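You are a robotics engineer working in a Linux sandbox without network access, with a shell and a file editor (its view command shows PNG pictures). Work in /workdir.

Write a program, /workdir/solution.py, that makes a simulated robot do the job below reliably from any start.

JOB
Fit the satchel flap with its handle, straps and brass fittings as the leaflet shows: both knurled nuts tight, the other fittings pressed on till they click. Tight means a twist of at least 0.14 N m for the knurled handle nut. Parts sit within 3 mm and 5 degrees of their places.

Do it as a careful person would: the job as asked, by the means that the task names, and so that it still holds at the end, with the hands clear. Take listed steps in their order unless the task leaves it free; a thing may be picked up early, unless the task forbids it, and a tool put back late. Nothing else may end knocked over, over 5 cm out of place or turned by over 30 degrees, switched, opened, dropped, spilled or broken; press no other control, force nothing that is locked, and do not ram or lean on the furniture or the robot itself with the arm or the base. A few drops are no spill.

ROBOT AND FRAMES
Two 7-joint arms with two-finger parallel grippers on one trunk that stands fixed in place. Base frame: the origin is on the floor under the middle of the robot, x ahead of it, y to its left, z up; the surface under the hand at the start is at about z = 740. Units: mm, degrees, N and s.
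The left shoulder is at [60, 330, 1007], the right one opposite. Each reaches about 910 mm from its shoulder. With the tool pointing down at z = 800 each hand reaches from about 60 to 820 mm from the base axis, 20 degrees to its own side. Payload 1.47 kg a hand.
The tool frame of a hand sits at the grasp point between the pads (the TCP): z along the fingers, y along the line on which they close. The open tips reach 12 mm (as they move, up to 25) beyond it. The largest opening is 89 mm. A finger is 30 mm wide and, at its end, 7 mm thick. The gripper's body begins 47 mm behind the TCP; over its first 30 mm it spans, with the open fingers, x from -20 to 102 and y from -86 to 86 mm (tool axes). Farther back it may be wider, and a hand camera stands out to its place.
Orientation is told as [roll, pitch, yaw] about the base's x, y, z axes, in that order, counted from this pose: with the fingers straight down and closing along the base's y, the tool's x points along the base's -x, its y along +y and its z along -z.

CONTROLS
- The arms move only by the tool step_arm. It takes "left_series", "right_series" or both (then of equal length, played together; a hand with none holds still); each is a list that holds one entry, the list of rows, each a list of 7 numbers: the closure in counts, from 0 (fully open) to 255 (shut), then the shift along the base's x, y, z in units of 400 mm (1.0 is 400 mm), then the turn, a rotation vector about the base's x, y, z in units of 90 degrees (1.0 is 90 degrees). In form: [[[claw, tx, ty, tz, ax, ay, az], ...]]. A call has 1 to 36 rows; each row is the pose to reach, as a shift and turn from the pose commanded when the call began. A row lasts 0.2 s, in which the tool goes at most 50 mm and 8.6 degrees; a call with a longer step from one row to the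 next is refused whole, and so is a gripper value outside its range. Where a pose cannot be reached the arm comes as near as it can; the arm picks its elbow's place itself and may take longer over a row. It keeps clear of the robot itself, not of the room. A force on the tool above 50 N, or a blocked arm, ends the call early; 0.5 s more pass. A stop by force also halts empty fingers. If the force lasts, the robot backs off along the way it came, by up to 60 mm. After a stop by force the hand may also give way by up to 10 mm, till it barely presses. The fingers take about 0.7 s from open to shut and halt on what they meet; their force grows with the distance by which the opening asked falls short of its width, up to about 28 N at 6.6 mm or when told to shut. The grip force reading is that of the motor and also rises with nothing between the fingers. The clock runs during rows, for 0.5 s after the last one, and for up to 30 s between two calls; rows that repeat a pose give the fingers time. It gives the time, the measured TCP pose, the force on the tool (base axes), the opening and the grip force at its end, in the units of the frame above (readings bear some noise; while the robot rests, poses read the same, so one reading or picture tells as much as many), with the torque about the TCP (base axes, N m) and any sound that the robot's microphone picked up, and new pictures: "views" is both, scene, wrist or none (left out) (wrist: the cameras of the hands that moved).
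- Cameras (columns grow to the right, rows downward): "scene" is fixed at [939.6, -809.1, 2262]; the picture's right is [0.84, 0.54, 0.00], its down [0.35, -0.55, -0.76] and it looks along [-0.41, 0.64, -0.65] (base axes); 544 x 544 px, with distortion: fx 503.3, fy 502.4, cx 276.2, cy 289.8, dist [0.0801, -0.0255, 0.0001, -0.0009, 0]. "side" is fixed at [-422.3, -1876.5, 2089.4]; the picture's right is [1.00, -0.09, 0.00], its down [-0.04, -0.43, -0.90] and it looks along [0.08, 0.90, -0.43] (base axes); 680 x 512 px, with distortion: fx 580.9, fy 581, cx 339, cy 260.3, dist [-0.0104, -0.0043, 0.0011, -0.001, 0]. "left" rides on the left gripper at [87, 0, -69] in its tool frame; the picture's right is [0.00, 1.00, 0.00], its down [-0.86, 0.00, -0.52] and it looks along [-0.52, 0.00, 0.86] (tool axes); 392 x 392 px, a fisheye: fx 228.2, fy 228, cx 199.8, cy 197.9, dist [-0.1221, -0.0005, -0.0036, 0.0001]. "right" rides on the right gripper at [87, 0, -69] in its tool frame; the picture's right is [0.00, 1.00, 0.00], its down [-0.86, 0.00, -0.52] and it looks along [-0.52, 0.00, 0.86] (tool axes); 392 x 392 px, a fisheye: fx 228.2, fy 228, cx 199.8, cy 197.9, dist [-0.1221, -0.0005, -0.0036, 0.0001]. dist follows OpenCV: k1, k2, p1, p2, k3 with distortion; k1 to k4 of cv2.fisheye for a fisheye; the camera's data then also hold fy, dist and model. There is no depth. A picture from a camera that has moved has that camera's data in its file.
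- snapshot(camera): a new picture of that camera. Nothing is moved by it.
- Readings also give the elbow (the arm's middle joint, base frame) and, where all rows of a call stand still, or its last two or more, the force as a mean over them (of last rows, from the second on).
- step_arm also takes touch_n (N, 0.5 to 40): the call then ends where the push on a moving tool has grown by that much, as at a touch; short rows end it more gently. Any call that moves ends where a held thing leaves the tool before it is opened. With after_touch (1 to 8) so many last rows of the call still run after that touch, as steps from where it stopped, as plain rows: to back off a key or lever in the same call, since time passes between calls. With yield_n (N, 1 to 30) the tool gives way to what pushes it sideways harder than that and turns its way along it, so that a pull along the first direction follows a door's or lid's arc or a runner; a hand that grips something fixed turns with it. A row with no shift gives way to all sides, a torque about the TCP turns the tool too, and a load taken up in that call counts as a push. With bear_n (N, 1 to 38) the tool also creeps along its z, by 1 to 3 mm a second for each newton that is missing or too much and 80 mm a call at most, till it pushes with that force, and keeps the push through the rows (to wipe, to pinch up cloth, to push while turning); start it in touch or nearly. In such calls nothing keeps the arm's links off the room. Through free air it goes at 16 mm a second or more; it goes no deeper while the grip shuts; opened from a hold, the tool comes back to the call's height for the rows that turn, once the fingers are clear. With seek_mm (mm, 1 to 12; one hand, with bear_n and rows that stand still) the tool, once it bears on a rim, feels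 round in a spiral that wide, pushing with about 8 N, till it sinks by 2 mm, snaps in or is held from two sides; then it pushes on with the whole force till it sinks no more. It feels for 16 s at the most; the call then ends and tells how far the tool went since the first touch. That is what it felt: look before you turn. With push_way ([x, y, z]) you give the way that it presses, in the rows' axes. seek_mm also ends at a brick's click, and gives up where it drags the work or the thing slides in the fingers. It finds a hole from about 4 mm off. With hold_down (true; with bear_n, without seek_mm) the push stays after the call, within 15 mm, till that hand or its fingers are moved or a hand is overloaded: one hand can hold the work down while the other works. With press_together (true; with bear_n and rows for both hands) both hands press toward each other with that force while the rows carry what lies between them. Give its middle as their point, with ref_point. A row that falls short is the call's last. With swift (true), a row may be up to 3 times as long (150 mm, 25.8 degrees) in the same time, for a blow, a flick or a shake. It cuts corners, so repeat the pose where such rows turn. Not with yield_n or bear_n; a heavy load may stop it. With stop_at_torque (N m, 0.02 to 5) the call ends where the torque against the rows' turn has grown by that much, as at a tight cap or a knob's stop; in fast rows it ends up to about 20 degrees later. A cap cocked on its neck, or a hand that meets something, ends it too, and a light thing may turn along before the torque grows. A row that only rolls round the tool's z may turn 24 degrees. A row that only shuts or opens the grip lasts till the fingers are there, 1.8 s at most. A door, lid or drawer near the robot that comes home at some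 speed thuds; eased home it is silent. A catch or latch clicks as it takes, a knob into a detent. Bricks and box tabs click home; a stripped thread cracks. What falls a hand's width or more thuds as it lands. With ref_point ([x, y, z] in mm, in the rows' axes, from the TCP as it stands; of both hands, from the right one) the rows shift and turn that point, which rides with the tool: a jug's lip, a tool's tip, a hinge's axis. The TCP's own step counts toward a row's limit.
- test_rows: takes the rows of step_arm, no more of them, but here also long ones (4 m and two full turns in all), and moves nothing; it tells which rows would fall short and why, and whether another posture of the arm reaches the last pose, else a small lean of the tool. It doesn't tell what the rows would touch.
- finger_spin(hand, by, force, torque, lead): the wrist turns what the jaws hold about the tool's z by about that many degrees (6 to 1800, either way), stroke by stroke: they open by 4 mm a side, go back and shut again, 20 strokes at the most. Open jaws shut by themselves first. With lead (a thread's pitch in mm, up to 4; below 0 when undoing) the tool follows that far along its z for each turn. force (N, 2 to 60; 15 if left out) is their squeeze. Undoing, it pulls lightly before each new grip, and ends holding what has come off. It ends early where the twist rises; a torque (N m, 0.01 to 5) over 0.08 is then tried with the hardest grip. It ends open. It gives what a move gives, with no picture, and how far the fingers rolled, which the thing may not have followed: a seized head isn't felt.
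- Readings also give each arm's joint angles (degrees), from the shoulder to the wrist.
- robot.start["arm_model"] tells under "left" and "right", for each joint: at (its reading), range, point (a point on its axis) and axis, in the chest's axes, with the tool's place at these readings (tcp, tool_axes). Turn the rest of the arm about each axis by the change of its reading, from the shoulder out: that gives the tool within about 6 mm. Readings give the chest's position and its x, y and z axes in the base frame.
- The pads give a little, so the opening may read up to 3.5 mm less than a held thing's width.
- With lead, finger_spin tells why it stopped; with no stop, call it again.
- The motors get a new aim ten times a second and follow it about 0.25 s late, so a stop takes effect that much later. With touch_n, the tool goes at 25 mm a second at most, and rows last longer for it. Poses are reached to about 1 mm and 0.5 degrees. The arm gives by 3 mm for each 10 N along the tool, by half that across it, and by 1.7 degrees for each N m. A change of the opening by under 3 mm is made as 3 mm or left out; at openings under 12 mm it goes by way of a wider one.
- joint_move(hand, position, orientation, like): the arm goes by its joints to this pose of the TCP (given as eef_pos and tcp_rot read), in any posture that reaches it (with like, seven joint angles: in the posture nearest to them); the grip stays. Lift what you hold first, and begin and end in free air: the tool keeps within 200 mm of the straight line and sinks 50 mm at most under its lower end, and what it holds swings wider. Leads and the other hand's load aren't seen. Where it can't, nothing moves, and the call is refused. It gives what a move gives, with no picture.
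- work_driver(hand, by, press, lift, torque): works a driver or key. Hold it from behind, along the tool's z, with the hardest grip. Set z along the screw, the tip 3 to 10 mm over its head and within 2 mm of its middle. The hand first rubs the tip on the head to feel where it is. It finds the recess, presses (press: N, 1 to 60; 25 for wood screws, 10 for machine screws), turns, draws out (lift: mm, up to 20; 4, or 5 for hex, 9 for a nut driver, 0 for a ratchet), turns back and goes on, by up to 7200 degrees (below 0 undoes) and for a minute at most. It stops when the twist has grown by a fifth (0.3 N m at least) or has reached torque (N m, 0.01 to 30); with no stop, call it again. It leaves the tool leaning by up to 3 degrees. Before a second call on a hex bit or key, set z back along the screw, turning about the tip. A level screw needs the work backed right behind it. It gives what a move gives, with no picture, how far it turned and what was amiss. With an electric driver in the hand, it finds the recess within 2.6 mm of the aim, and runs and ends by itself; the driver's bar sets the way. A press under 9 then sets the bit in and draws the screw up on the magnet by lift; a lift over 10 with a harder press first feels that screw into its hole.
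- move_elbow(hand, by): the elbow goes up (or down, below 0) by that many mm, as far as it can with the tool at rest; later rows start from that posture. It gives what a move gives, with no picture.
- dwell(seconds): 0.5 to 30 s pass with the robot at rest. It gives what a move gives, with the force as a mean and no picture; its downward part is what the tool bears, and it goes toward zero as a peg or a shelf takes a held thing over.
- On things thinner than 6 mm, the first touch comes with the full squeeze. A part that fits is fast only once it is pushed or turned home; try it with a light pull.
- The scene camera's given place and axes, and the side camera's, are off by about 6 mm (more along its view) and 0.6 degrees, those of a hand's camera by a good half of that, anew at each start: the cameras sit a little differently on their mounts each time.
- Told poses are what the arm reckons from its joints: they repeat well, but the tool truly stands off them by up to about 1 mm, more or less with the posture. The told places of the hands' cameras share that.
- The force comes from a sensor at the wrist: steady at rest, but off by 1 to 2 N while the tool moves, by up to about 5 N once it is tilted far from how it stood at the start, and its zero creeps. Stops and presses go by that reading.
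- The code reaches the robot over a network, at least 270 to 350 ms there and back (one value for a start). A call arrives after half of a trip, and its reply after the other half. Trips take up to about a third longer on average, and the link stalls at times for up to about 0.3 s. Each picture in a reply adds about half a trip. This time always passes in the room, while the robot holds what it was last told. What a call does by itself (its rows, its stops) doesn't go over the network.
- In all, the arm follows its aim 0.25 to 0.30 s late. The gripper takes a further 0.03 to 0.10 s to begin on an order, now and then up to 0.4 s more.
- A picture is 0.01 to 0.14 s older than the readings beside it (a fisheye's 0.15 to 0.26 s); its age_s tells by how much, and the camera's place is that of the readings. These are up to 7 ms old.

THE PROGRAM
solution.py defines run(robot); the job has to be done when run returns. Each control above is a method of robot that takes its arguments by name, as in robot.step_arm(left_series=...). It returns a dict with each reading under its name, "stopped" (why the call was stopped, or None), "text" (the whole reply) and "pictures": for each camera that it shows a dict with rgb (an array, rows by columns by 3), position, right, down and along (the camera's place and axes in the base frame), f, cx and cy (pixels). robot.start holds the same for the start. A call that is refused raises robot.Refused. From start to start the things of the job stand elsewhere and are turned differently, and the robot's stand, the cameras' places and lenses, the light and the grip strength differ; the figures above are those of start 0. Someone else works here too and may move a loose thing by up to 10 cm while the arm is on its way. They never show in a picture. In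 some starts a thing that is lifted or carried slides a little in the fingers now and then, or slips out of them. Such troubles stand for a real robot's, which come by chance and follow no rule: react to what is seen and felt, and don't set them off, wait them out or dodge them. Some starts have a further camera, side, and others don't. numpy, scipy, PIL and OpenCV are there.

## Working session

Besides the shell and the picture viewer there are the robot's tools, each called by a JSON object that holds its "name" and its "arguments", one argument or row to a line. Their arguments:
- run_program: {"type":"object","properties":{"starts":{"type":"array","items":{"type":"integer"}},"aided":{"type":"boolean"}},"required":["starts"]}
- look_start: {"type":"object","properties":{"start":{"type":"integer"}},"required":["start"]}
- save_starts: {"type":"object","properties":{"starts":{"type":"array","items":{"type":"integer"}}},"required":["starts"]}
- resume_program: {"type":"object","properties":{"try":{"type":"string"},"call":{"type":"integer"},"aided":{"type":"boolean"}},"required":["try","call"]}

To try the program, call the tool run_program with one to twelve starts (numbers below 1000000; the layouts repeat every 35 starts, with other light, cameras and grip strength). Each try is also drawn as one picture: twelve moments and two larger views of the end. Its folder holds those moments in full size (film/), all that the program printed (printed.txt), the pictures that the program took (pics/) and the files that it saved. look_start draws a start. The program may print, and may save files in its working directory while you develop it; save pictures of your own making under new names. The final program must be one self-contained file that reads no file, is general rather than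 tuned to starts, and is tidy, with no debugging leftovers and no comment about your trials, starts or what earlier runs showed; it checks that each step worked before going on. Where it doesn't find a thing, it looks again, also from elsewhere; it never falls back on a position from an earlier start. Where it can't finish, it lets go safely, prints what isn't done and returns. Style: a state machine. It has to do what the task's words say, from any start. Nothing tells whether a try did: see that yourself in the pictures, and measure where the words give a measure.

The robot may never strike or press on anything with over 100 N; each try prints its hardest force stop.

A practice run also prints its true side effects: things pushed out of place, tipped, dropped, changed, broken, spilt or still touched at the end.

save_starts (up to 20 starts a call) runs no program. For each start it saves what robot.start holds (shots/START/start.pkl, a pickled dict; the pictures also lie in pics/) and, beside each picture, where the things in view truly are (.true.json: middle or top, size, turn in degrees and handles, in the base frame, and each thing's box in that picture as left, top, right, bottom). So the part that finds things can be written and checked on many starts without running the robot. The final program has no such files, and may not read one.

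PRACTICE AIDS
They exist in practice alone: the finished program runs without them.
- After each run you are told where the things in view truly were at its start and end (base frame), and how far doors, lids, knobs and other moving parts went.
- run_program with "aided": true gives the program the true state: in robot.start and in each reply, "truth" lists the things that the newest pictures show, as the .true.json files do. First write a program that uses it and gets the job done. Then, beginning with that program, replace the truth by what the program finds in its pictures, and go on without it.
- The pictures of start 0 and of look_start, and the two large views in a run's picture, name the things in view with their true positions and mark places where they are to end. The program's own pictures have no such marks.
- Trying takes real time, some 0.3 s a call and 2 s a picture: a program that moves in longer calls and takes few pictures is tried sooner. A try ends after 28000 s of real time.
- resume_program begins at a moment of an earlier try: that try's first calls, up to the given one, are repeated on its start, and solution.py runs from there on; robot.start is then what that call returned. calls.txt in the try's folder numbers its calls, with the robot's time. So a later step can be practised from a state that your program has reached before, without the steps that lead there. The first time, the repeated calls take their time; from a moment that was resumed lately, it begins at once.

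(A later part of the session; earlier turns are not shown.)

```bash
cd /workdir/dev; wc -l p*_*.py z_dev.py x_*.py; cat p0_head.py p1_shapes.py p2_view.py
```

```text
   109 p0_head.py
   215 p1_shapes.py
   127 p2_view.py
   218 p3_find.py
   210 p5_arm.py
   182 p6_bench.py
   281 p7_plan.py
   491 p8_job.py
   121 z_dev.py
     8 x_drag.py
    25 x_lib.py
    12 x_one.py
    19 x_stress.py
  2018 total
"""Fits the satchel flap with its handle, straps and brass fittings, in the leaflet's order.

Lengths are in mm and angles in degrees. A pose is (x, y, z, yaw) of a part's underside middle.
A stance is (x, y, z, facing, pitch, roll) of a tool: its camera stands out toward facing, pitch
leans the fingers that way, about the line on which they close, and roll leans them to the left of it.
"""
import copy
import enum
import functools
import itertools
import re
from collections import namedtuple

import cv2
import numpy as np
from scipy.ndimage import maximum_filter1d, median_filter
from scipy.optimize import least_squares
from scipy.spatial import ConvexHull
from scipy.spatial.transform import Rotation

UP = np.array([0.0, 0.0, 1.0])
TABLE = 740.0
NEVER = 1e6     # the cost of what cannot be done
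CAMERA_IN_TOOL = np.array([86.8, 0.0, -69.5])


class Trouble(Exception):
    """A step did not go as it was meant to."""


def unit(v):
    v = np.asarray(v, float)
    return v / (np.linalg.norm(v, axis=-1, keepdims=True) + 1e-12)


def wrap(angle, period=360.0):
    return (angle + period / 2) % period - period / 2


def heading(yaw):
    yaw = np.radians(yaw)
    return np.stack([np.cos(yaw), np.sin(yaw), 0 * yaw], -1)


def bearing(v):
    return np.degrees(np.arctan2(v[..., 1], v[..., 0]))


def apart(a, b):
    """Distance in the table's plane."""
    return np.linalg.norm(np.asarray(a, float)[..., :2] - np.asarray(b, float)[..., :2], axis=-1)


def turn(rotvec):
    return Rotation.from_rotvec(rotvec, degrees=True).as_matrix()


def rotvec_of(matrix):
    return Rotation.from_matrix(matrix).as_rotvec(degrees=True)


def carry(poses, points):
    """Points of a part's own frame in the base frame, for one pose or an array of poses."""
    poses, points = np.asarray(poses, float), np.asarray(points, float)
    poses = poses.reshape(poses.shape[:-1] + (1,) * (points.ndim - 1) + (4,))
    c, s = np.cos(np.radians(poses[..., 3])), np.sin(np.radians(poses[..., 3]))
    x, y, z = points[..., 0], points[..., 1], points[..., 2]
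    return np.stack([poses[..., 0] + c * x - s * y, poses[..., 1] + s * x + c * y, poses[..., 2] + z], -1)


def local(pose, points):
    """Points of the base frame in a part's own frame."""
    pose = np.asarray(pose, float)
    offset, way = np.asarray(points, float) - pose[..., :3], heading(pose[..., 3])
    return np.stack([(offset * way).sum(-1), (offset * np.cross(UP, way)).sum(-1), offset[..., 2]], -1)


def compose(pose, inner):
    return np.append(carry(pose, inner[:3]), pose[3] + inner[3])


def relative(pose, outer):
    return np.append(local(pose[:4], outer[:3]), outer[3] - pose[3])


def tool_axes(stances):
    """The tool's x, y and z axes, as columns."""
    stances = np.asarray(stances, float)
    ahead, pitch, roll = heading(stances[..., 3]), np.radians(stances[..., 4:5]), np.radians(stances[..., 5:6])
    up = UP * np.cos(roll) + np.cross(ahead, UP) * np.sin(roll)
    x, z = ahead * np.cos(pitch) + up * np.sin(pitch), ahead * np.sin(pitch) - up * np.cos(pitch)
    return np.stack([x, np.cross(z, x), z], -1)


def stance_for(point, in_tool, *angles):
    """The stances that bring a point of the tool to points of the room."""
    stances = np.stack(np.broadcast_arrays(*np.moveaxis(point, -1, 0)[:3], *angles), -1).astype(float)
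    stances[..., :3] -= tool_axes(stances) @ in_tool
    return stances


def drawn_back(stances, by):
    stances = np.array(stances, float)
    stances[..., :3] -= by * tool_axes(stances)[..., 2]
    return stances


def raised(stance, by):
    return stance + np.asarray(by)[..., None] * (np.arange(np.shape(stance)[-1]) == 2)


# ---------------------------------------------------------------- the things of the job

def oval(a, b, x=0.0, y=0.0):
    t = np.linspace(0, 2 * np.pi, 48, endpoint=False)
    return np.stack([x + a * np.cos(t), y + b * np.sin(t)], 1)


def slab(x0, x1, half, radii=0.5):
    """Outline of a rectangle with rounded corners, anticlockwise from its +x, +y corner."""
    corners = zip((x1, x0, x0, x1), (half, half, -half, -half), np.broadcast_to(radii, 4))
    points = []
    for k, (x, y, r) in enumerate(corners):
        t = np.radians(np.linspace(0, 90, 13) + 90 * k)
        centre = np.array([x - r * (1 if k in (0, 3) else -1), y - r * np.sign(y)])
        points.append(centre + r * np.stack([np.cos(t), np.sin(t)], 1))
    return np.vstack(points)


def level(outline, z=0.0):
    return np.column_stack([outline, np.full(len(outline), z)])


def along_outline(outline, spacing):
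    """Evenly spread points of a closed outline, with their tangents."""
    ring = np.vstack([outline, outline[:1]])
    length = np.r_[0, np.cumsum(np.linalg.norm(np.diff(ring, axis=0), axis=1))]
    at = np.linspace(0, length[-1], max(12, int(length[-1] / spacing)), endpoint=False)

    def point(s):
        s = s % length[-1]
        return np.stack([np.interp(s, length, ring[:, 0]), np.interp(s, length, ring[:, 1]), 0 * s], 1)
    return point(at), unit(point(at + 0.3) - point(at - 0.3))


def probes_across(outline, low, high, spacing, gap):
    """Pairs of points on either side of a prism's outline: on its top, beside its top, beside its foot."""
    points, tangents = along_outline(outline, spacing)
    out = np.cross(tangents, UP) * gap
    return np.stack([points - out + high * UP, points + out + high * UP, points + out + low * UP], 1)


def strip_probes(outline):
    """Probes all round a long strip, the denser at its ends."""
    probes = probes_across(outline, 0, 4, 3, 4)
    return [probes[::4], probes[np.abs(probes[:, 1, 0] - probes[:, 0, 0]) > 6]]


def arch_probes():
    """Probes on the handle's feet, and on either side of its arch."""
    x = np.linspace(-44, 44, 9)
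    middle = np.column_stack([x, 0 * x, np.interp(np.abs(x), (22, 45), (44, 28))])
    return ([probes_across(foot, 0, 4, 12, 4) for foot in HANDLE_FEET]
            + [middle[:, None] + np.outer((3, 11.5, 11.5), (0, side, 0)) for side in (-1, 1)])


class Shape:
    """A kind of thing. Its prisms (outline, low, high) and marks (outline, height) give the edges
    that are looked for, its bulk (outline, high) what else stands in the way, its probes where its
    colour ends, its lumps (convex bodies) its silhouette, and sure the score from which a match counts.
    Each of its sockets is a blind hole's middle followed by points round it.
    It looks the same again after a turn by period; 0 stands for round. The fingertips take it at
    the pose grip, where it is width wide, or if need be up to span farther along."""

    def __init__(self, name, colour, prisms, marks=(), bulk=(), probes=(), lumps=(), sockets=(), dome=None, period=360,
                 grain=2.0, hollow=0.0, sure=0.3, grip=(0, 0, 0, 0), width=0.0, span=10.0, upright=None, tip=0):
        self.name, self.colour, self.lumps, self.sockets, self.dome = name, colour, lumps, sockets, dome
        self.period, self.grain, self.hollow, self.sure = period, grain, hollow, sure
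        self.grip, self.width, self.span = np.array(grip, float), width, span
        self.upright, self.tip = upright or self, tip
        self.sides = np.arange(0, 360, 180 if period else 15.0)
        self.bulk = [(outline, high) for outline, _, high in prisms] + list(bulk)
        self.corners = np.vstack([outline for outline, _ in self.bulk])
        self.height = max(high for _, high in self.bulk)
        self.radius = np.linalg.norm(self.corners, axis=1).max()
        spacing = np.clip(self.radius / 25, 1, 3)
        self.rims = [(*along_outline(outline, spacing), low, high) for outline, low, high in prisms]
        self.marks = [(*along_outline(outline, 0.8), z) for outline, z in marks]
        self.probes = np.vstack(probes or [probes_across(*prism, 4 * spacing, 1.5 * grain - 0.5) for prism in prisms])

    def edges(self, eye):
        """Points and tangents of the edges seen from eye, all in the thing's own frame."""
        points, tangents = [], []
        for p, t, low, high in self.rims:
            facing = (np.cross(t, UP) * unit(eye - p)).sum(1)
            top, foot = facing > (-0.1 if self.dome else -1), facing > 0.15
            points += [p[top] + high * UP, p[foot] + low * UP]
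            tangents += [t[top], t[foot]]
        for p, t, z in self.marks:
            points.append(p + z * UP)
            tangents.append(t)
        if self.dome:
            radius, base, rise = self.dome
            size = np.array([radius, radius, rise])
            sight = unit((eye - base * UP) / size)
            side = unit(np.cross(sight, UP + 1e-3))
            t = np.linspace(0.15, np.pi - 0.15, 16)[:, None]
            back = np.cross(side, sight)
            points.append(base * UP + size * (side * np.cos(t) + back * np.sin(t)))
            tangents.append(unit(size * (back * np.cos(t) - side * np.sin(t))))
        return np.vstack(points), np.vstack(tangents)

    def covers(self, pose, points, margin=0.0):
        """Whether the points lie within the box around the thing, seen from above."""
        inner = local(pose, np.asarray(points)[..., :3])[..., :2]
        return ((inner > self.corners.min(0) - margin) & (inner < self.corners.max(0) + margin)).all(-1)


def lump(*layers):
    return np.vstack([level(outline, z) for outline, *heights in layers for z in heights])


def socket(x):
    return level(np.vstack([(x, 0), oval(4.3, 4.3, x)[::6]]))


def tipped(upright, tip, **traits):
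    """A part that has tipped about its x: by 90, so that its top points to +y, or by 180."""
    lumps = [points @ turn((tip, 0, 0)) for points in upright.lumps]
    solid = np.vstack(lumps)
    origin = np.r_[(solid.min(0) + solid.max(0))[:2] / 2, solid[:, 2].min()]
    outline = (solid - origin)[ConvexHull(solid[:, :2]).vertices, :2]
    return Shape(upright.name, upright.colour, [(outline, 0, np.ptp(solid[:, 2]))],
                 lumps=[points - origin for points in lumps], upright=upright, tip=tip,
                 sockets=[points @ turn((tip, 0, 0)) - origin for points in upright.sockets], **traits)


def rack(start, end, half):
    """A shallow tray with a rail at either end, across which strips lie."""
    rails = [(slab(x, x + 8, half), 0, RACK_HEIGHT) for x in (start, end - 8)]
    return Shape('rack', 'wood', rails, bulk=[(slab(start, end, half), 3)])


def holes(places, z):
    return [(oval(2.9, 2.9, x), z) for x in places]


def pegs(places, high):
    return [(oval(2.5, 2.5, side * x, y), high) for x, y in places for side in (-1, 1)]


def on_leaflet(across, up):
    """Points of a leaflet's leaning face, from the middle of its foot; its x leads away from the reader."""
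    across, up = np.broadcast_arrays(across, up)
    return np.stack([up * np.cos(np.radians(LEAFLET_SLOPE)), across, up * np.sin(np.radians(LEAFLET_SLOPE))], -1)


def leaflet_probes():
    across, up, half = np.linspace(-195, 195, 14), np.linspace(40, 220, 8), LEAFLET_SIZE[0] / 2
    pairs = [(on_leaflet(across, 6.0), on_leaflet(across, 0.0) - (7, 0, 0))]
    pairs += [(on_leaflet(side * (half - 5), up), on_leaflet(side * (half + 7), up)) for side in (-1, 1)]
    return [np.stack([inner, outer, outer], 1) for inner, outer in pairs]


LEAFLET_SIZE, LEAFLET_SLOPE = (420, 304), 60
LEAFLET = Shape('leaflet', 'white', [], bulk=[(slab(0, 240, 210), 265)], probes=leaflet_probes(), grain=6, hollow=20)
FLAP = Shape('satchel flap', 'red', [(slab(-145, 145, 105, (1, 1, 41, 41)), 0, 5)],
             bulk=pegs([(86, 70)], 25) + pegs([(118, 70)], 22) + pegs([(85, 5), (85, -32)], 16)
             + pegs([(67.5, -72), (102.5, -72), (14, -72), (24, -5)], 9.5),
             grain=8, sure=0.24, grip=(0, -5, 5.8, 90), width=52)
STITCHES, STITCH_HEIGHT = along_outline(slab(-140, 140, 100, (0.5, 0.5, 36, 36)), 4), 5.8
BAR = Shape('handle bar', 'dark', [(slab(-131, 131, 14, 6), 0, 4)], holes((-118, -86, 86, 118), 4),
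            probes=strip_probes(slab(-131, 131, 14, 6)), period=180, grain=3, sure=0.22, grip=(0, 0, 0.5, 0), width=28, span=90)
STRAP = Shape('pointed strap', 'tan', [(np.array([[78, 11], [-61, 11], [-78, 0], [-61, -11], [78, -11.0]]), 0, 4)],
              holes((27, 64), 4), grain=3, sure=0.28, grip=(12, 0, 0.5, 0), width=22, span=54)
TAB = Shape('ring tab', 'tan', [(slab(-41, 22, 12, (0.5, 4, 4, 0.5)), 0, 4)], holes((-29, 3), 4),
            bulk=[(slab(14, 41, 16), 9)], grain=3, sure=0.28, grip=(-13, 0, 0.5, 0), width=24, span=21)
HANDLE_FEET = (slab(45, 100, 12, 8), slab(-100, -45, 12, 8))
HANDLE = Shape('rolled handle', 'tan', [(foot, 0, 4) for foot in HANDLE_FEET], holes((-86, 86), 4), probes=arch_probes(),
               bulk=[(slab(-58, 58, 7), 22), (slab(-50, 50, 7), 38), (slab(-38, 38, 7), 51)],
               period=180, grain=3, hollow=45, sure=0.28, grip=(0, 0, 34, 0), width=14)
NUT = Shape('knurled handle nut', 'brass', [(oval(9.3, 9.3), 0, 16)], holes((0,), 16),
            lumps=[lump((oval(9.3, 9.3), 0, 16))], period=0, hollow=6, sure=0.36, grip=(0, 0, 4, 0), width=18.6)
CAP = Shape('rivet cap', 'brass', [(oval(7, 7), 0, 6)], bulk=[(oval(5, 5), 9.5)], dome=(7, 6, 3.5),
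            lumps=[lump(*((oval(r, r), z) for r, z in ((6.6, 0), (7.1, 7), (6.2, 8.3), (4.2, 9.2), (1, 9.7))))],
            sockets=[socket(0)], period=0, sure=0.3, grip=(0, 0, 1.5, 0), width=14)
KEEPER = Shape('strap keeper', 'brass', [(slab(-23, 23, 6, 1.5), 0, 8.5)],
               lumps=[lump((slab(x0, x1, 6), z, 8.5)) for x0, x1, z in ((-23, -12, 0), (-23, 23, 4.7), (12, 23, 0))],
               sockets=[socket(-17.5), socket(17.5)], period=180, sure=0.31, grip=(0, 0, 4.6, 0), width=12, span=24)
FRAME = Shape('name card frame', 'card', [(slab(-32, 32, 19, 3), 0, 8)], [(slab(-26, 26, 13), 8)],
              probes=[probes_across(slab(-26, 26, 13), 8, 8, 5, 3)],
              period=180, sure=0.35, grip=(0, 0, 2, 0), width=38, span=30)
LOCK = Shape('oval turn lock', 'brass', [(oval(22, 15), 0, 7)], bulk=[(slab(-11, 11, 3), 18)],
             period=180, sure=0.34, grip=(0, 0, 2, 0), width=30)
ARCH = np.array([[-61, -19], [-47, -19], [-39, -2], [-20, 11], [20, 11], [39, -2], [47, -19], [61, -19],
                 [51, 6], [24, 25], [-24, 25], [-51, 6.0]])
TIPPED = (tipped(NUT, 90, period=180, grip=(0, 0, 3, 90), width=18.6),
          tipped(CAP, 90, grip=(0, -1.5, 1.5, 90), width=14),
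          tipped(CAP, 180, period=0, grip=(0, 0, 2, 0), width=14),
          tipped(KEEPER, 90, grip=(0, 0, 1.5, 90), width=46),
          tipped(KEEPER, 180, period=180, grip=(0, 0, 1.5, 90), width=46),
          Shape(HANDLE.name, 'tan', [(ARCH, 8, 8)], bulk=[(slab(-100, 100, 4) - (0, 23), 24), (ARCH, 18)],
                grain=3, hollow=20, sure=0.28, grip=(0, 18, 2, 0), width=14, upright=HANDLE, tip=90))
LARGEST_FIRST = (BAR, HANDLE, STRAP, TAB, FRAME, LOCK, KEEPER, NUT, CAP)


def postures(shape):
    """The ways in which a part may lie."""
    return [shape.upright] + [other for other in TIPPED if other.upright is shape.upright]


LEATHER, RACKED, RACK_HEIGHT = (BAR, TAB, HANDLE, STRAP), (BAR, TAB, STRAP), 14
RACKS = {rack(-49, 49, 85): (BAR, STRAP), rack(-26, 22, 50): (TAB,)}

# The leaflet's steps: a part, its pose on the flap, and the gap below which it has gone onto its posts.
Place = namedtuple('Place', 'shape pose entry')
PLACES = ([Place(BAR, (0, 70, 5, 0), 13), Place(TAB, (115, 70, 9, 0), 9.5), Place(TAB, (-115, 70, 9, 180), 9.5),
           Place(HANDLE, (0, 70, 13, 0), 8)]
          + [Place(NUT, (x, 70, 17, 0), 7.5) for x in (86, -86)]
          + [Place(STRAP, (x, -59, 5, 90), 7) for x in (85, -85)]
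          + [Place(CAP, (x, 70, 13, 0), 5.5) for x in (118, -118)]
          + [Place(CAP, (x, y, 9, 0), 5.5) for x in (85, -85) for y in (5, -32)]
          + [Place(KEEPER, (x, -72, 5, 0), 2.5) for x in (85, -85)]
          + [Place(FRAME, (0, -5, 5, 0), 2.5), Place(LOCK, (0, -72, 5, 0), 2.5)])


# ---------------------------------------------------------------- pictures

def tip_reach(opening):
    """How far the fingertips stand beyond the TCP."""
    return np.interp(opening, (0, 14, 26, 38, 50, 70, 89), (24.6, 25.0, 24.6, 23.8, 22.2, 18.0, 11.5))


def box_points(box, spacing):
    counts = [int(np.ceil(abs(b - a) / spacing)) + 1 for a, b in box]
    return np.array(list(itertools.product(*(np.linspace(a, b, n) for (a, b), n in zip(box, counts)))))


def finger_boxes(opening):
    """Boxes, in the tool's axes, around the fingertips, the fingers and their links."""
    tip, half = tip_reach(opening), opening / 2
    return [((-x, x), (side * max(half - inner, 0), side * (half + outer)), z) for side in (-1, 1)
            for x, inner, outer, z in ((15, 0, 7.5, (tip - 14, tip)), (15, 0, 15, (tip - 42, tip - 14)),
                                       (19, 2, 38, (-47, tip - 42)))]


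def white_balance(rgb):
    """Gains that make the gripper's white body, at the foot of a hand camera's picture, grey."""
    rows, columns = rgb.shape[:2]
    white = np.median(rgb[int(0.91 * rows):int(0.97 * rows), int(0.38 * columns):int(0.64 * columns)], (0, 1))
    return white.mean() / white


def ramp(value, zero, one):
    return np.clip((value - zero) / (one - zero), 0, 1)


def sample(image, uv, mode=cv2.INTER_LINEAR):
    count = uv.size // 2
    flat = np.zeros((count // 256 + 1, 256, 2), np.float32)
    flat.reshape(-1, 2)[:count] = uv.reshape(-1, 2)
    values = cv2.remap(image, flat, None, mode)
    return values.reshape((-1,) + image.shape[2:])[:count].reshape(uv.shape[:-1] + image.shape[2:])


class View:
    """One picture of a hand camera."""
    ZOOM = 3

    def __init__(self, picture, arm):
        u, _, v = np.linalg.svd(np.array([picture['right'], picture['down'], picture['along']], float))
        self.told_axes, self.told_eye = u @ v, arm.read('eef_pos') + arm.axes @ CAMERA_IN_TOOL
        self.focus = np.array([picture['f'], picture['fy']], np.float32)
        self.middle = np.array([picture['cx'], picture['cy']], np.float32)
        self.dist = [float(k) for k in picture['dist']]
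        self.stance = arm.stance
        self.remount(arm.mount)
        self.rgb = (picture['rgb'] * arm.balance).astype(np.float32)
        self.clear = np.zeros(self.rgb.shape[:2], np.uint8)
        cv2.circle(self.clear, tuple(int(c) for c in self.middle), int(0.87 * self.focus[0]), 1, -1)
        self.clear[int(0.82 * len(self.clear)):] = 0
        for box in finger_boxes(arm.opening):
            self.hide(arm.read('eef_pos') + box_points(box, 10) @ arm.axes.T)
        self.clear = cv2.erode(self.clear, np.ones((3, 3), np.uint8))
        self.colours = colour_maps(self.rgb, self.clear)

    def remount(self, mount):
        """Applies the camera's offset from its told place: a shift and a turn in its own axes."""
        self.eye = self.told_eye + mount[:3] @ self.told_axes
        self.axes = turn(mount[3:]).T @ self.told_axes

    def project(self, points):
        c = (points - self.eye) @ self.axes.T
        r = np.hypot(c[..., 0], c[..., 1]) + 1e-9
        t = np.minimum(np.arctan2(r, c[..., 2]), 1.4)
        t2, k = t * t, self.dist
        scale = t * (1 + t2 * (k[0] + t2 * (k[1] + t2 * (k[2] + t2 * k[3])))) / r
        return c[..., :2] * scale[..., None] * self.focus + self.middle

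    def hide(self, points):
        """Leaves out what lies behind the convex body through these points."""
        cv2.fillConvexPoly(self.clear, cv2.convexHull(self.project(points).round().astype(np.int32)), 0)

    def at(self, image, points):
        return sample(image, self.project(points))

    def sees(self, points):
        return sample(self.clear, self.project(points), cv2.INTER_NEAREST) > 0

    def merit(self, points):
        """How well the picture shows level things at these points."""
        sight = self.eye - points
        return self.sees(points) * np.maximum(unit(sight)[..., 2], 0) ** 3 / np.linalg.norm(sight, axis=-1)

    def across(self, points, tangents):
        """Pixels of points on a line, and the line's normals in the picture."""
        uv = self.project(points)
        return uv, unit(self.project(points + 0.1 * tangents) - uv)[..., ::-1] * (1, -1)

    def edge_strength(self, uv, normals, blur):
        """How strongly the colour changes across the given directions."""
        left, top = np.clip(uv.min((0, 1)).astype(int) - 9, 0, None)
        right, bottom = uv.max((0, 1)).astype(int) + 10
        tone = cv2.GaussianBlur(np.log(self.rgb[top:bottom, left:right] + 25), (0, 0), blur)
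        grey = tone.mean(2, keepdims=True)
        tone = cv2.resize(grey + 1.6 * (tone - grey), None, fx=self.ZOOM, fy=self.ZOOM, interpolation=cv2.INTER_LANCZOS4)
        at, gain = (uv - (left, top) + 0.5) * self.ZOOM - 0.5, self.ZOOM * np.hypot(blur, 0.9) / 8
        slope = sum(sample(cv2.Sobel(tone, -1, 1 - k, k, scale=gain), at) * normals[..., k:k + 1] for k in (0, 1))
        return np.linalg.norm(slope, axis=-1)


def colour_maps(rgb, clear):
    """For each colour, how likely each pixel has it, and a tint that drops by about one where it ends."""
    tone = np.log(cv2.GaussianBlur(rgb, (0, 0), 0.7) + 6)
    warm, gold = tone[..., 0] - tone[..., 1], tone[..., 1] - tone[..., 2]
    light = tone.mean(2) - np.log(np.median(rgb[clear > 0].mean(1)) + 6)
    grey = ramp(np.hypot(warm, gold), 0.4, 0.25)
    tinged = np.abs(cv2.GaussianBlur(warm, (0, 0), 1) - 0.08)
    redder_than_wood = warm - np.minimum(0.17 + 0.32 * gold, 0.85 * gold)
    tan = np.min([redder_than_wood, 0.5 * gold - 0.25 * warm, 0.4 * (warm - 0.12)], 0)
    tan = cv2.GaussianBlur(tan, (0, 0), 0.8)
    maps = {'brass': (ramp(gold - warm, 0.3, 0.5) * ramp(gold, 0.4, 0.55), (gold - 0.7 * warm) / 0.3),
            'yellow': (ramp(gold, 0.15, 0.5), gold),
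            'tan': (ramp(tan, -0.015, 0.015), tan / 0.05),
            'wood': (ramp(warm, 0.06, 0.12) * ramp(gold, 0.2, 0.3) * ramp(gold - warm, 0.45, 0.35), light),
            'red': (ramp(warm - gold, 0.15, 0.3) * ramp(warm, 0.25, 0.4), (warm - gold) / 0.3),
            'dark': (grey * ramp(light, 0.3, 0) * ramp(tinged, 0.16, 0.1), -light / 0.4 - tinged / 0.1),
            'white': (grey * ramp(light, -0.5, -0.2), tone[..., 2] / 0.4),
            'card': (grey * ramp(light, 0.0, 0.25), -gold / 0.3),
            'mat': (ramp(np.hypot(warm + 0.09, gold + 0.05), 0.22, 0.14), light)}
    return {name: np.dstack(pair).astype(np.float32) for name, pair in maps.items()}
```

```bash
cd /workdir/dev; cat p3_find.py p5_arm.py
```

```text
# ---------------------------------------------------------------- finding things

def grid(low, high, spacing, z):
    """Points of a level patch; rows go with x, columns with y."""
    x, y = np.meshgrid(*(np.arange(a, b, spacing) for a, b in zip(low[:2], high[:2])), indexing='ij')
    return np.stack([x, y, np.full(x.shape, z)], -1)


def disc(radius):
    return cv2.getStructuringElement(cv2.MORPH_ELLIPSE, (2 * int(radius) + 1,) * 2)


def top_view(views, colour, points):
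    """A colour's map at the points, each from the picture that shows it best; zero where none does."""
    merits = [view.merit(points[::4, ::4]) for view in views]
    best = np.argmax([cv2.erode(merit, np.ones((3, 3), np.uint8)) + 0.01 * merit for merit in merits], 0)
    best = best.repeat(4, 0).repeat(4, 1)[:points.shape[0], :points.shape[1]]
    found = np.zeros(best.shape + (2,), np.float32)
    for k, view in enumerate(views):
        some = points[best == k]
        found[best == k] = view.at(view.colours[colour], some) * view.sees(some)[:, None]
    return found


def colour_scores(views, shape, poses, stride=1):
    """For each pose, the share of the shape's outline at which its colour ends."""
    merits = np.array([view.merit(poses[:, :3]) for view in views]) + 1e-9
    if shape is LEAFLET:
        merits = np.array([local(poses, view.eye)[:, 0] < 40 for view in views]) * merits ** 0.2
    total, weight, shown = np.zeros((3, len(poses)))
    for view, merit in zip(views, merits):
        for some in np.array_split(np.flatnonzero(merit >= 0.6 * merits.max(0)), 1 + len(poses) // 1000):
            inner, beside, foot = np.moveaxis(carry(poses[some], shape.probes[::stride]), 2, 0)
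            near = ((beside - inner) * (view.eye - inner)).sum(-1, keepdims=True) > 0
            inner, outer = view.project(inner), view.project(np.where(near, foot, beside))
            seen = sample(view.clear, inner, cv2.INTER_NEAREST) & sample(view.clear, outer, cv2.INTER_NEAREST)
            inner, outer = (sample(view.colours[shape.colour], uv) for uv in (inner, outer))
            fits = seen * inner[..., 0] * np.clip(inner[..., 1] - outer[..., 1], 0, 1)
            total[some] += merit[some] * fits.sum(1)
            weight[some] += merit[some] * seen.sum(1)
            shown[some] = np.maximum(shown[some], seen.mean(1))
    return total / (weight + 1e-12) * ramp(shown, 0.1, 0.5)


def spot(views, shape, low, high, z, most, allowed=None, yaws=None):
    """Rough poses within a patch at which the shape's colour and outline show, the best first."""
    points = grid(low, high, shape.grain, z)
    likely, tint = cv2.split(top_view(views, shape.colour, points + shape.probes[0, 0, 2] * UP))
    breadth = np.ptp(shape.corners, axis=0).min()
    stands_out = cv2.morphologyEx(tint, cv2.MORPH_TOPHAT, disc((breadth / 2 + 8) / shape.grain)) > 0.4
    seeds = points[cv2.dilate(np.uint8((likely > 0.35) & stands_out), disc(shape.hollow / shape.grain)) > 0]
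    if allowed:
        seeds = seeds[allowed(seeds)]
    if yaws is None:
        last = 360 if shape.tip else 180 if shape.period else 1
        yaws = np.arange(0, last, min(np.degrees(1.5 * shape.grain / shape.radius), 10))
    poses = np.hstack([np.repeat(seeds, len(yaws), 0), np.tile(yaws, len(seeds))[:, None]])
    if not len(poses):
        return []
    if len(poses) > 6000:
        poses = poses[np.argsort(-colour_scores(views, shape, poses, 1 + len(shape.probes) // 12))[:6000]]
    scores, found = colour_scores(views, shape, poses), []
    poses, scores = poses[scores > 0.2], scores[scores > 0.2]
    while len(poses) and len(found) < most:
        pose = poses[scores.argmax()]
        alike = shape.covers(pose, poses, shape.grain) | (apart(pose, poses) < 0.3 * shape.radius)
        top = alike & (scores > 0.95 * scores.max()) & (np.abs(poses[:, 3] - pose[3]) < 12)
        found.append(poses[top].mean(0))
        poses, scores = poses[~alike], scores[~alike]
    return found


def edge_scores(views, shape, poses, blur, centre):
    """For each pose near the centre one, the mean evidence for the shape's edges."""
    total, count = np.zeros(len(poses)), 0
    for view in views:
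        points, tangents = shape.edges(local(centre, view.eye))
        shown = view.sees(carry(centre, points))
        points, tangents = points[shown], carry((0, 0, 0, centre[3]), tangents[shown])
        if shown.any():
            _, normals = view.across(carry(centre, points), tangents)
            strength = view.edge_strength(view.project(carry(poses, points)), normals, blur)
            total, count = total + (strength / (strength + 0.25)).sum(1), count + len(points)
    return total / max(count, 10)


def fit_edges(views, shape, pose, reach):
    """The pose within reach (x, y, z, yaw, in its own axes) at which the edges fit best, and their score."""
    pose, score = np.array(pose, float), 0.0
    reach = np.array(reach, float) * (1, 1, 1, shape.period > 0)
    step = np.array([1.0, 1.0, 1.0, np.degrees(1.0 / shape.radius)])
    for blur, shrink in ((1.2, 1.0), (0.6, 0.4), (0.6, 0.16), (0.6, 0.06)):
        counts = np.ceil(reach / (step * shrink) - 1e-6).astype(int)
        moves = np.array(list(itertools.product(*(range(-n, n + 1) for n in counts)))) * step * shrink
        poses = np.column_stack([carry(pose, moves[:, :3]), pose[3] + moves[:, 3]])
        scores = edge_scores(views, shape, poses, blur, pose)
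        pose, score = poses[scores.argmax()], scores.max()
        reach = np.minimum(reach, 1.2 * step * shrink)
    return pose, score


def best_views(views, point):
    merits = np.array([view.merit(point[:3]) for view in views])
    return [views[k] for k in np.argsort(-merits)[:2] if merits[k] >= 0.7 * merits.max()]


def coverage(view, shape, pose):
    """The share of the part's top that has its colour."""
    points = carry(pose, shape.probes[:, 0])
    seen = view.sees(points)
    return view.at(view.colours[shape.colour], points)[seen, 0].sum() / max(seen.sum(), 1)


def spill(view, shape, pose):
    """The share of a band around a brass part that is brass too, as it is around a piece of something larger."""
    points, tangents, _, high = shape.rims[0]
    band = carry(pose, points + 7 * np.cross(tangents, UP) + high / 2 * UP)
    seen = view.sees(band)
    return (shape.colour == 'brass') * view.at(view.colours['brass'], band)[seen, 0].sum() / max(seen.sum(), 1)


def judge(views, shape, pose):
    """A rough pose made exact, with a score for how well colour and edges agree with it."""
    views, options = best_views(views, pose), []
    for flip in (0, 180) if shape.period == 360 else (0,):
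        middle = (shape.rims[0][0].max(0) + shape.rims[0][0].min(0)) * (flip > 0)
        start = compose(pose, np.append(middle, flip))
        fitted, edges = fit_edges(views, shape, start, (5, 3, 0, np.degrees(3 / shape.radius)))
        colour = colour_scores(views, shape, fitted[None])[0] ** 0.5 * (1 - 1.3 * spill(views[0], shape, fitted))
        options.append((edges * colour, fitted))
    return max(options, key=lambda option: option[0])


def silhouette_scores(view, shape, poses):
    """For poses near each other, of one yaw: how many more brass pixels than others the part would cover."""
    zoom, centre = 3, poses.mean(0)
    origin, half = view.project(centre[:3]), int(zoom * 2 * (shape.radius + 16))
    pixels = origin + grid((-half, -half), (half + 1, half + 1), 1, 0)[..., 1::-1] / zoom
    brass = sample(view.clear * (2 * view.colours['yellow'][..., 0] - 1), pixels)
    silhouette = np.zeros_like(brass)
    for points in shape.lumps:
        outline = (view.project(carry(centre, points)) - origin) * zoom + half
        cv2.fillConvexPoly(silhouette, cv2.convexHull(outline.round().astype(np.int32)), zoom ** -2)
    return sample(cv2.filter2D(brass, -1, silhouette), (view.project(poses[:, :3]) - origin) * zoom + half)


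def socket_score(view, shape, pose):
    """How much darker than their surroundings the part's sockets are, where the picture should show them."""
    score = 0.0
    for points in shape.sockets:
        points = carry(pose, points)
        facing = unit(np.cross(points[3] - points[0], points[1] - points[0])) @ unit(view.eye - points[0])
        light = np.log(view.at(view.rgb, points).mean(1) + 6)
        score += max(facing, 0) * np.clip(np.sort(light[1:])[1] - light[0] - 0.2, -0.3, 0.5)
    return score


def fit_posture(views, shape, point):
    """The shape and pose, near a point of a mat, that best explain pictures of a brass part from several sides.
    Its bright top makes it look a little higher than it is."""
    height, options = TABLE + 1, []
    spots = np.vstack([grid(point - 10, point + 10, 0.4, z).reshape(-1, 3) for z in height + np.linspace(-2, 2, 5)])
    for posture in postures(shape):
        for yaw in np.arange(0, posture.period or 1, 5.0):
            poses = np.column_stack([spots, np.full(len(spots), yaw)])
            scores = sum(silhouette_scores(view, posture, poses) for view in views) - 5 * (spots[:, 2] - height) ** 2
            pose = poses[scores.argmax()]
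            score = scores.max() + 150 * sum(socket_score(view, posture, pose) for view in views) - 30 * bool(posture.tip)
            options.append((score, posture, np.r_[pose[:2], TABLE, yaw]))
    note('  postures', [(s.tip, round(max(o[0] for o in options if o[1] is s))) for s in postures(shape)])
    return max(options, key=lambda option: option[0])[1:]


def stitches_in(view, flap, reach):
    """Which points of the flap's stitch line show within reach of where they are expected, and their pixels."""
    points, tangents = carry(flap, STITCHES[0] + STITCH_HEIGHT * UP), carry((0, 0, 0, flap[3]), STITCHES[1])
    normals, offsets = np.cross(tangents, UP), np.arange(-reach - 2, reach + 2.01, 0.2)
    patch = (points[:, None, None] + offsets[:, None, None] * normals[:, None, None]
             + np.linspace(-2, 2, 7)[:, None] * tangents[:, None, None])
    profile = view.at(np.log(view.rgb[..., 1] + 10), patch).mean(-1)
    ridge = profile[:, 10:-10] - np.maximum(profile[:, :-20], profile[:, 20:])
    bulge = profile[:, 10:-10] - (profile[:, :-20] + profile[:, 20:]) / 2
    offsets, peak = offsets[10:-10], ridge.argmax(1)[:, None]
    weights = np.clip(bulge - 0.4 * np.take_along_axis(bulge, peak, 1), 0, None) + 1e-9
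    weights *= np.abs(offsets - offsets[peak]) < 1.1
    found = points + normals * (weights @ offsets / weights.sum(1))[:, None]
    shown = view.sees(points) & (unit(view.eye - points)[:, 2] > 0.45)
    return shown & (ridge.max(1) > 0.12) & (np.abs(offsets[peak[:, 0]]) < reach - 0.3), view.project(found)


def fit_stitches(views, flap, doubt, mount=None, reaches=(6, 3, 2)):
    """The flap's pose from its stitch line, starting from one that is off by about doubt (x, y, yaw).
    Given a mount, the camera's mount is fitted too. Also tells how many points of the line agree."""
    start = np.r_[flap[:2], flap[3], () if mount is None else mount]
    spread = np.r_[doubt, () if mount is None else (4, 4, 4, 0.4, 0.4, 0.4)]

    def pose_in(guess):
        return np.r_[guess[:2], TABLE, guess[2]]

    def misses(guess):
        found = []
        for view, (shown, pixels) in zip(views, sightings):
            if mount is not None:
                view.remount(guess[3:])
            uv, normals = view.across(carry(pose_in(guess), STITCHES[0][shown] + STITCH_HEIGHT * UP),
                                      carry((0, 0, 0, guess[2]), STITCHES[1][shown]))
            found.append(((pixels[shown] - uv) * normals).sum(1))
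        return np.concatenate(found)

    guess = start
    for reach in reaches:
        sightings = [stitches_in(view, pose_in(guess), reach) for view in views]
        guess = least_squares(lambda g: np.r_[misses(g), 0.5 * (g - start) / spread], guess,
                              loss='soft_l1', f_scale=0.3, x_scale=spread, max_nfev=25).x
        agreeing = int((np.abs(misses(guess)) < 0.6).sum())
    return pose_in(guess), guess[3:], agreeing


# ---------------------------------------------------------------- the arms

class Arm:
    """One arm with its gripper and camera. It keeps track of the pose last commanded."""
    SPAN = 643.0        # greatest distance from the shoulder to the wrist
    SPRING = 0.2        # how far the hand gives outward for each newton that it presses down with
    SWING = 164.0       # greatest angle between the camera's side and the way out from the shoulder

    def __init__(self, robot, hand):
        self.robot, self.hand, self.reply = robot, hand, robot.start
        self.side = -1 if hand == 'left' else 1
        self.shoulder = np.array(robot.start['chest position']) + (60, -330 * self.side, 0)
        self.hub = np.array([540.0, -200 * self.side, 1030, 15 * self.side, 0, 0])
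        self.parking = np.array([520.0, 400, 1030, 9, 0, 0] if hand == 'left' else [330.0, -640, 1060, -49, 0, 0])
        self.closure, self.mount, self.clicks, self.stuck = 0.0, np.zeros(6), 0, False
        self.most_cramp = 80.0      # how much nearer the hand may come than is good for the elbow
        self.balance = white_balance(robot.start['pictures'][hand]['rgb'])
        self.take_stock()

    def read(self, name):
        return np.array(self.reply[f'{self.hand}_{name}'], float)

    @property
    def axes(self):
        return Rotation.from_euler('xyz', self.read('tcp_rot'), degrees=True).as_matrix() * (-1, 1, -1)

    @property
    def stance(self):
        _, y, z = self.axes.T
        ahead = unit(np.cross(UP, y))
        return self.unwound(np.r_[self.read('eef_pos'), bearing(ahead), np.degrees(np.arcsin([z @ ahead, -y[2]]))])

    @property
    def opening(self):
        return float(self.read('gripper_width'))

    def take_stock(self):
        self.aim, self.aim_axes, self.samples = self.read('eef_pos'), self.axes, 1

    def outward(self, point):
        return bearing(np.asarray(point, float)[..., :3] - self.shoulder)

    def unwound(self, stance):
        """The same stance, its facing counted so that the wrist need not pass its limit."""
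        stance = np.array(stance, float)
        stance[..., 3] = self.outward(stance) + wrap(stance[..., 3] - self.outward(stance))
        return stance

    def wrist(self, stances):
        """The wrist's places, counted from the shoulder."""
        return np.asarray(stances)[..., :3] - 247 * tool_axes(stances)[..., 2] - self.shoulder

    def slack(self, stances):
        """By how much the arm could reach farther; below zero where it cannot take the stance."""
        link = self.wrist(stances)
        axial = (link * tool_axes(stances)[..., 2]).sum(-1)
        radial = np.sqrt(np.maximum((link * link).sum(-1) - axial ** 2, 0))
        return self.SPAN - np.hypot(radial - 76, axial)

    def cramp(self, stances):
        """By how much the hand is nearer than where the elbow begins to stick out behind the robot's flank."""
        link = self.wrist(stances)
        fold = np.interp(-self.side * bearing(link), (-30, 0, 25), (415, 460, 505))
        return np.clip(fold - np.hypot(apart(link, (0, 0)) + 51, link[..., 2] - 293), 0, None)

    def winding(self, stances):
        return np.abs(wrap(stances[..., 3] - self.outward(stances)))

    def bend(self, stances):
        """By what angle the fingers point below the forearm's line. Near zero the wrist swings wildly."""
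        link, span = self.wrist(stances), self.SPAN - np.maximum(self.slack(stances), 0)
        dip = 0.21 - np.arcsin(unit(link)[..., 2]) + np.arccos(np.clip((span ** 2 + 30221) / (690 * span), -1, 1))
        below = -heading(bearing(link)) * np.sin(dip)[..., None] - UP * np.cos(dip)[..., None]
        return np.degrees(np.arcsin((tool_axes(stances)[..., 2] * below).sum(-1)))

    def strain(self, stances):
        """How awkward it is for the arm to take the stances from above; NEVER where it cannot."""
        above, bend, winding = drawn_back(stances, 60), self.bend(stances), self.winding(stances)
        slack, cramp = np.minimum(self.slack(stances) - 3, self.slack(above)), self.cramp(above)
        able = (slack > 1) & (cramp < self.most_cramp) & (winding < self.SWING)
        able &= bend > np.where(np.abs(stances[..., 4:]).max(-1) > 56, 10, -15)
        strain = np.clip(12 - slack, 0, None) + 0.3 * cramp + 1.2 * np.clip(22 - bend, 0, None) + (winding / 80) ** 4
        return np.where(able, strain, NEVER)

    def within_reach(self, stances, spare=1.0, cramp=np.inf, bend=-np.inf):
        """The stances, moved toward the shoulder or away from it as far as it takes to reach them,
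        and leaning less where the wrist would be bent by less than given."""
        stances = np.array(stances, float)
        for _ in range(4):
            lean = np.linalg.norm(stances[..., 4:], axis=-1) + 1e-9
            stances[..., 4:] *= np.clip(1 - 0.5 * (bend - self.bend(stances)) / lean, 0, 1)[..., None]
            shift = np.minimum(self.slack(stances) - spare, 0) + np.maximum(self.cramp(stances) - cramp, 0)
            stances[..., :3] += heading(self.outward(stances)) * shift[..., None]
        return stances

    def spread(self, stances, step, swing=8.0):
        """The way through the stances, cut into steps no longer than given."""
        stances, way = self.unwound(stances), []
        for a, b in zip(stances, stances[1:]):
            count = max(np.linalg.norm((b - a)[:3]) / step, np.linalg.norm((b - a)[3:]) / swing, 1)
            way.append(np.linspace(a, b, int(np.ceil(count)) + 1)[1:])
        return np.vstack(way)

    def rows_to(self, stances):
        return np.hstack([stances[:, :3] - self.aim, rotvec_of(tool_axes(stances) @ self.aim_axes.T)])

    def series(self, rows):
        rows = [[self.closure] + [float(v) for v in np.r_[row[:3] / 400, row[3:] / 90]] for row in rows]
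        return {self.hand + '_series': [rows]}

    def send(self, rows, **options):
        """Plays rows of shifts and turns from the commanded pose; tells why they were stopped, if so."""
        self.reply = self.robot.step_arm(**self.series(rows), **options)
        self.aim, self.aim_axes = self.aim + rows[-1][:3], turn(rows[-1][3:]) @ self.aim_axes
        miss = self.read('eef_pos') - self.aim
        if self.reply['stopped'] or 'bear_n' in options or np.linalg.norm(miss) > 4:
            self.take_stock()
        elif np.linalg.norm(self.read('ft_force')) < 2.5 and np.abs(rows[-1]).max() > 1.5:
            self.samples += 1
            self.aim = self.aim + miss / self.samples
            self.aim_axes = turn(rotvec_of(self.axes @ self.aim_axes.T) / self.samples) @ self.aim_axes
        self.clicks += any(line.startswith('heard') and ('snap' in line or 'click' in line)
                           for line in self.reply['text'].splitlines())
        if 'something outside' in (self.reply['stopped'] or ''):
            self.most_cramp, self.stuck = max(min(self.most_cramp, self.cramp(self.stance)) - 30, 10), True
        if 'left the tool' in (self.reply['stopped'] or ''):
            raise Trouble('the part slipped out of the fingers')
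        return self.reply['stopped']

    def follow(self, stances, step=40.0, swing=8.0, rest=0, **options):
        """Goes through the stances; tells why it was stopped on the way, if so."""
        way = self.spread(np.vstack([self.stance, stances]), step, swing)
        way = np.vstack([way] + [way[-1:]] * rest)
        parts = np.array_split(way, int(np.ceil(len(way) / min(170 // swing, 36))))
        for part in parts:
            asked = {name: value for name, value in options.items() if name != 'views' or part is parts[-1]}
            if self.send(self.rows_to(part), **asked):
                break
        return self.reply['stopped']

    def can_follow(self, stances):
        """Asks the robot whether the way through the stances would get to its end."""
        way = stances[np.linspace(0, len(stances) - 1, 12).round().astype(int)]
        rows = self.rows_to(way)
        for before, rotvec in zip(rows[:, 3:], rows[1:, 3:]):
            rotvec -= 360 * unit(rotvec) * (np.linalg.norm(rotvec - before) > 180)
        verdict = self.robot.test_rows(**self.series(rows))['text']
        note('  TEST', verdict) if 'short' in verdict else 0
        return not re.search(rf'fall short: row [\d, ]*{len(way)} ', verdict)

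    def go(self, stances, **options):
        """Goes through the stances, and makes sure that it got there."""
        goal = np.atleast_2d(stances)[-1]
        for way in (stances, goal):
            if self.follow(way, **options):
                raise Trouble(self.reply['stopped'])
            miss = self.stance - self.unwound(goal)
            if np.linalg.norm(miss[:3]) < 2 and np.abs(miss[3:]).max() < 2:
                return
            self.take_stock()
        self.stuck = True
        raise Trouble(f'the {self.hand} arm fell short of its aim')

    def spin(self, angle, per_row, **options):
        """Turns about the fingers, anticlockwise seen from above; tells why it was stopped, if so."""
        angles = np.linspace(0, angle, int(np.ceil(abs(angle) / per_row)) + 1)[1:, None]
        return self.send(np.hstack([np.zeros((len(angles), 3)), -angles * self.aim_axes[:, 2]]), **options)

    def ask_opening(self, width):
        self.closure = float(np.clip(255 * (1 - width / 89), 0, 255))

    def grip(self, width):
        self.ask_opening(width)
        self.send(np.zeros((1, 6)))

    def bear(self, force, before):
        """Goes from pushing down with one force to another. The arm gives outward under a load,
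        so it draws inward by as much."""
        inward = -self.SPRING * (force - before) * heading(self.outward(self.stance))
        self.send(np.tile(np.r_[inward, 0, 0, 0], (5, 1)), bear_n=force, push_way=[0, 0, -1])
        note('  bear', force, self.stance.round(1), self.read('ft_force'), self.clicks)

    def feel_for_hole(self):
        self.send(np.zeros((6, 6)), bear_n=8, seek_mm=4, push_way=[0, 0, -1])

    @property
    def leaning(self):
        """Whether the elbow has wandered from its posture, which leans it away from the robot's flank."""
        way = self.outward(self.stance)
        swivel = -self.side * (self.read('joint angles')[2] + 0.17 * (self.stance[3] - way) + 0.45 * way)
        return not -28 < swivel < 6

    def straighten(self, stance):
        """Goes by the joints to an upright stance in free air, with the elbow above the hand."""
        way = float(self.outward(stance))
        self.reply = self.robot.joint_move(
            hand=self.hand, position=[float(v) for v in stance[:3]], orientation=[0, 0, float(wrap(stance[3] + 180))],
            like=[self.side * (way - 6), 4, self.side * 6, 102, 0, 74, -self.side * float(wrap(stance[3] - way))])
        self.stuck = False
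        self.take_stock()
        if self.reply['stopped']:
            raise Trouble(self.reply['stopped'])

    def view(self):
        """The picture of the last reply, or a new one."""
        if self.hand not in self.reply.get('pictures', {}):
            self.reply = {**self.reply, **self.robot.snapshot(camera=self.hand)}
        return View(self.reply['pictures'][self.hand], self)
```

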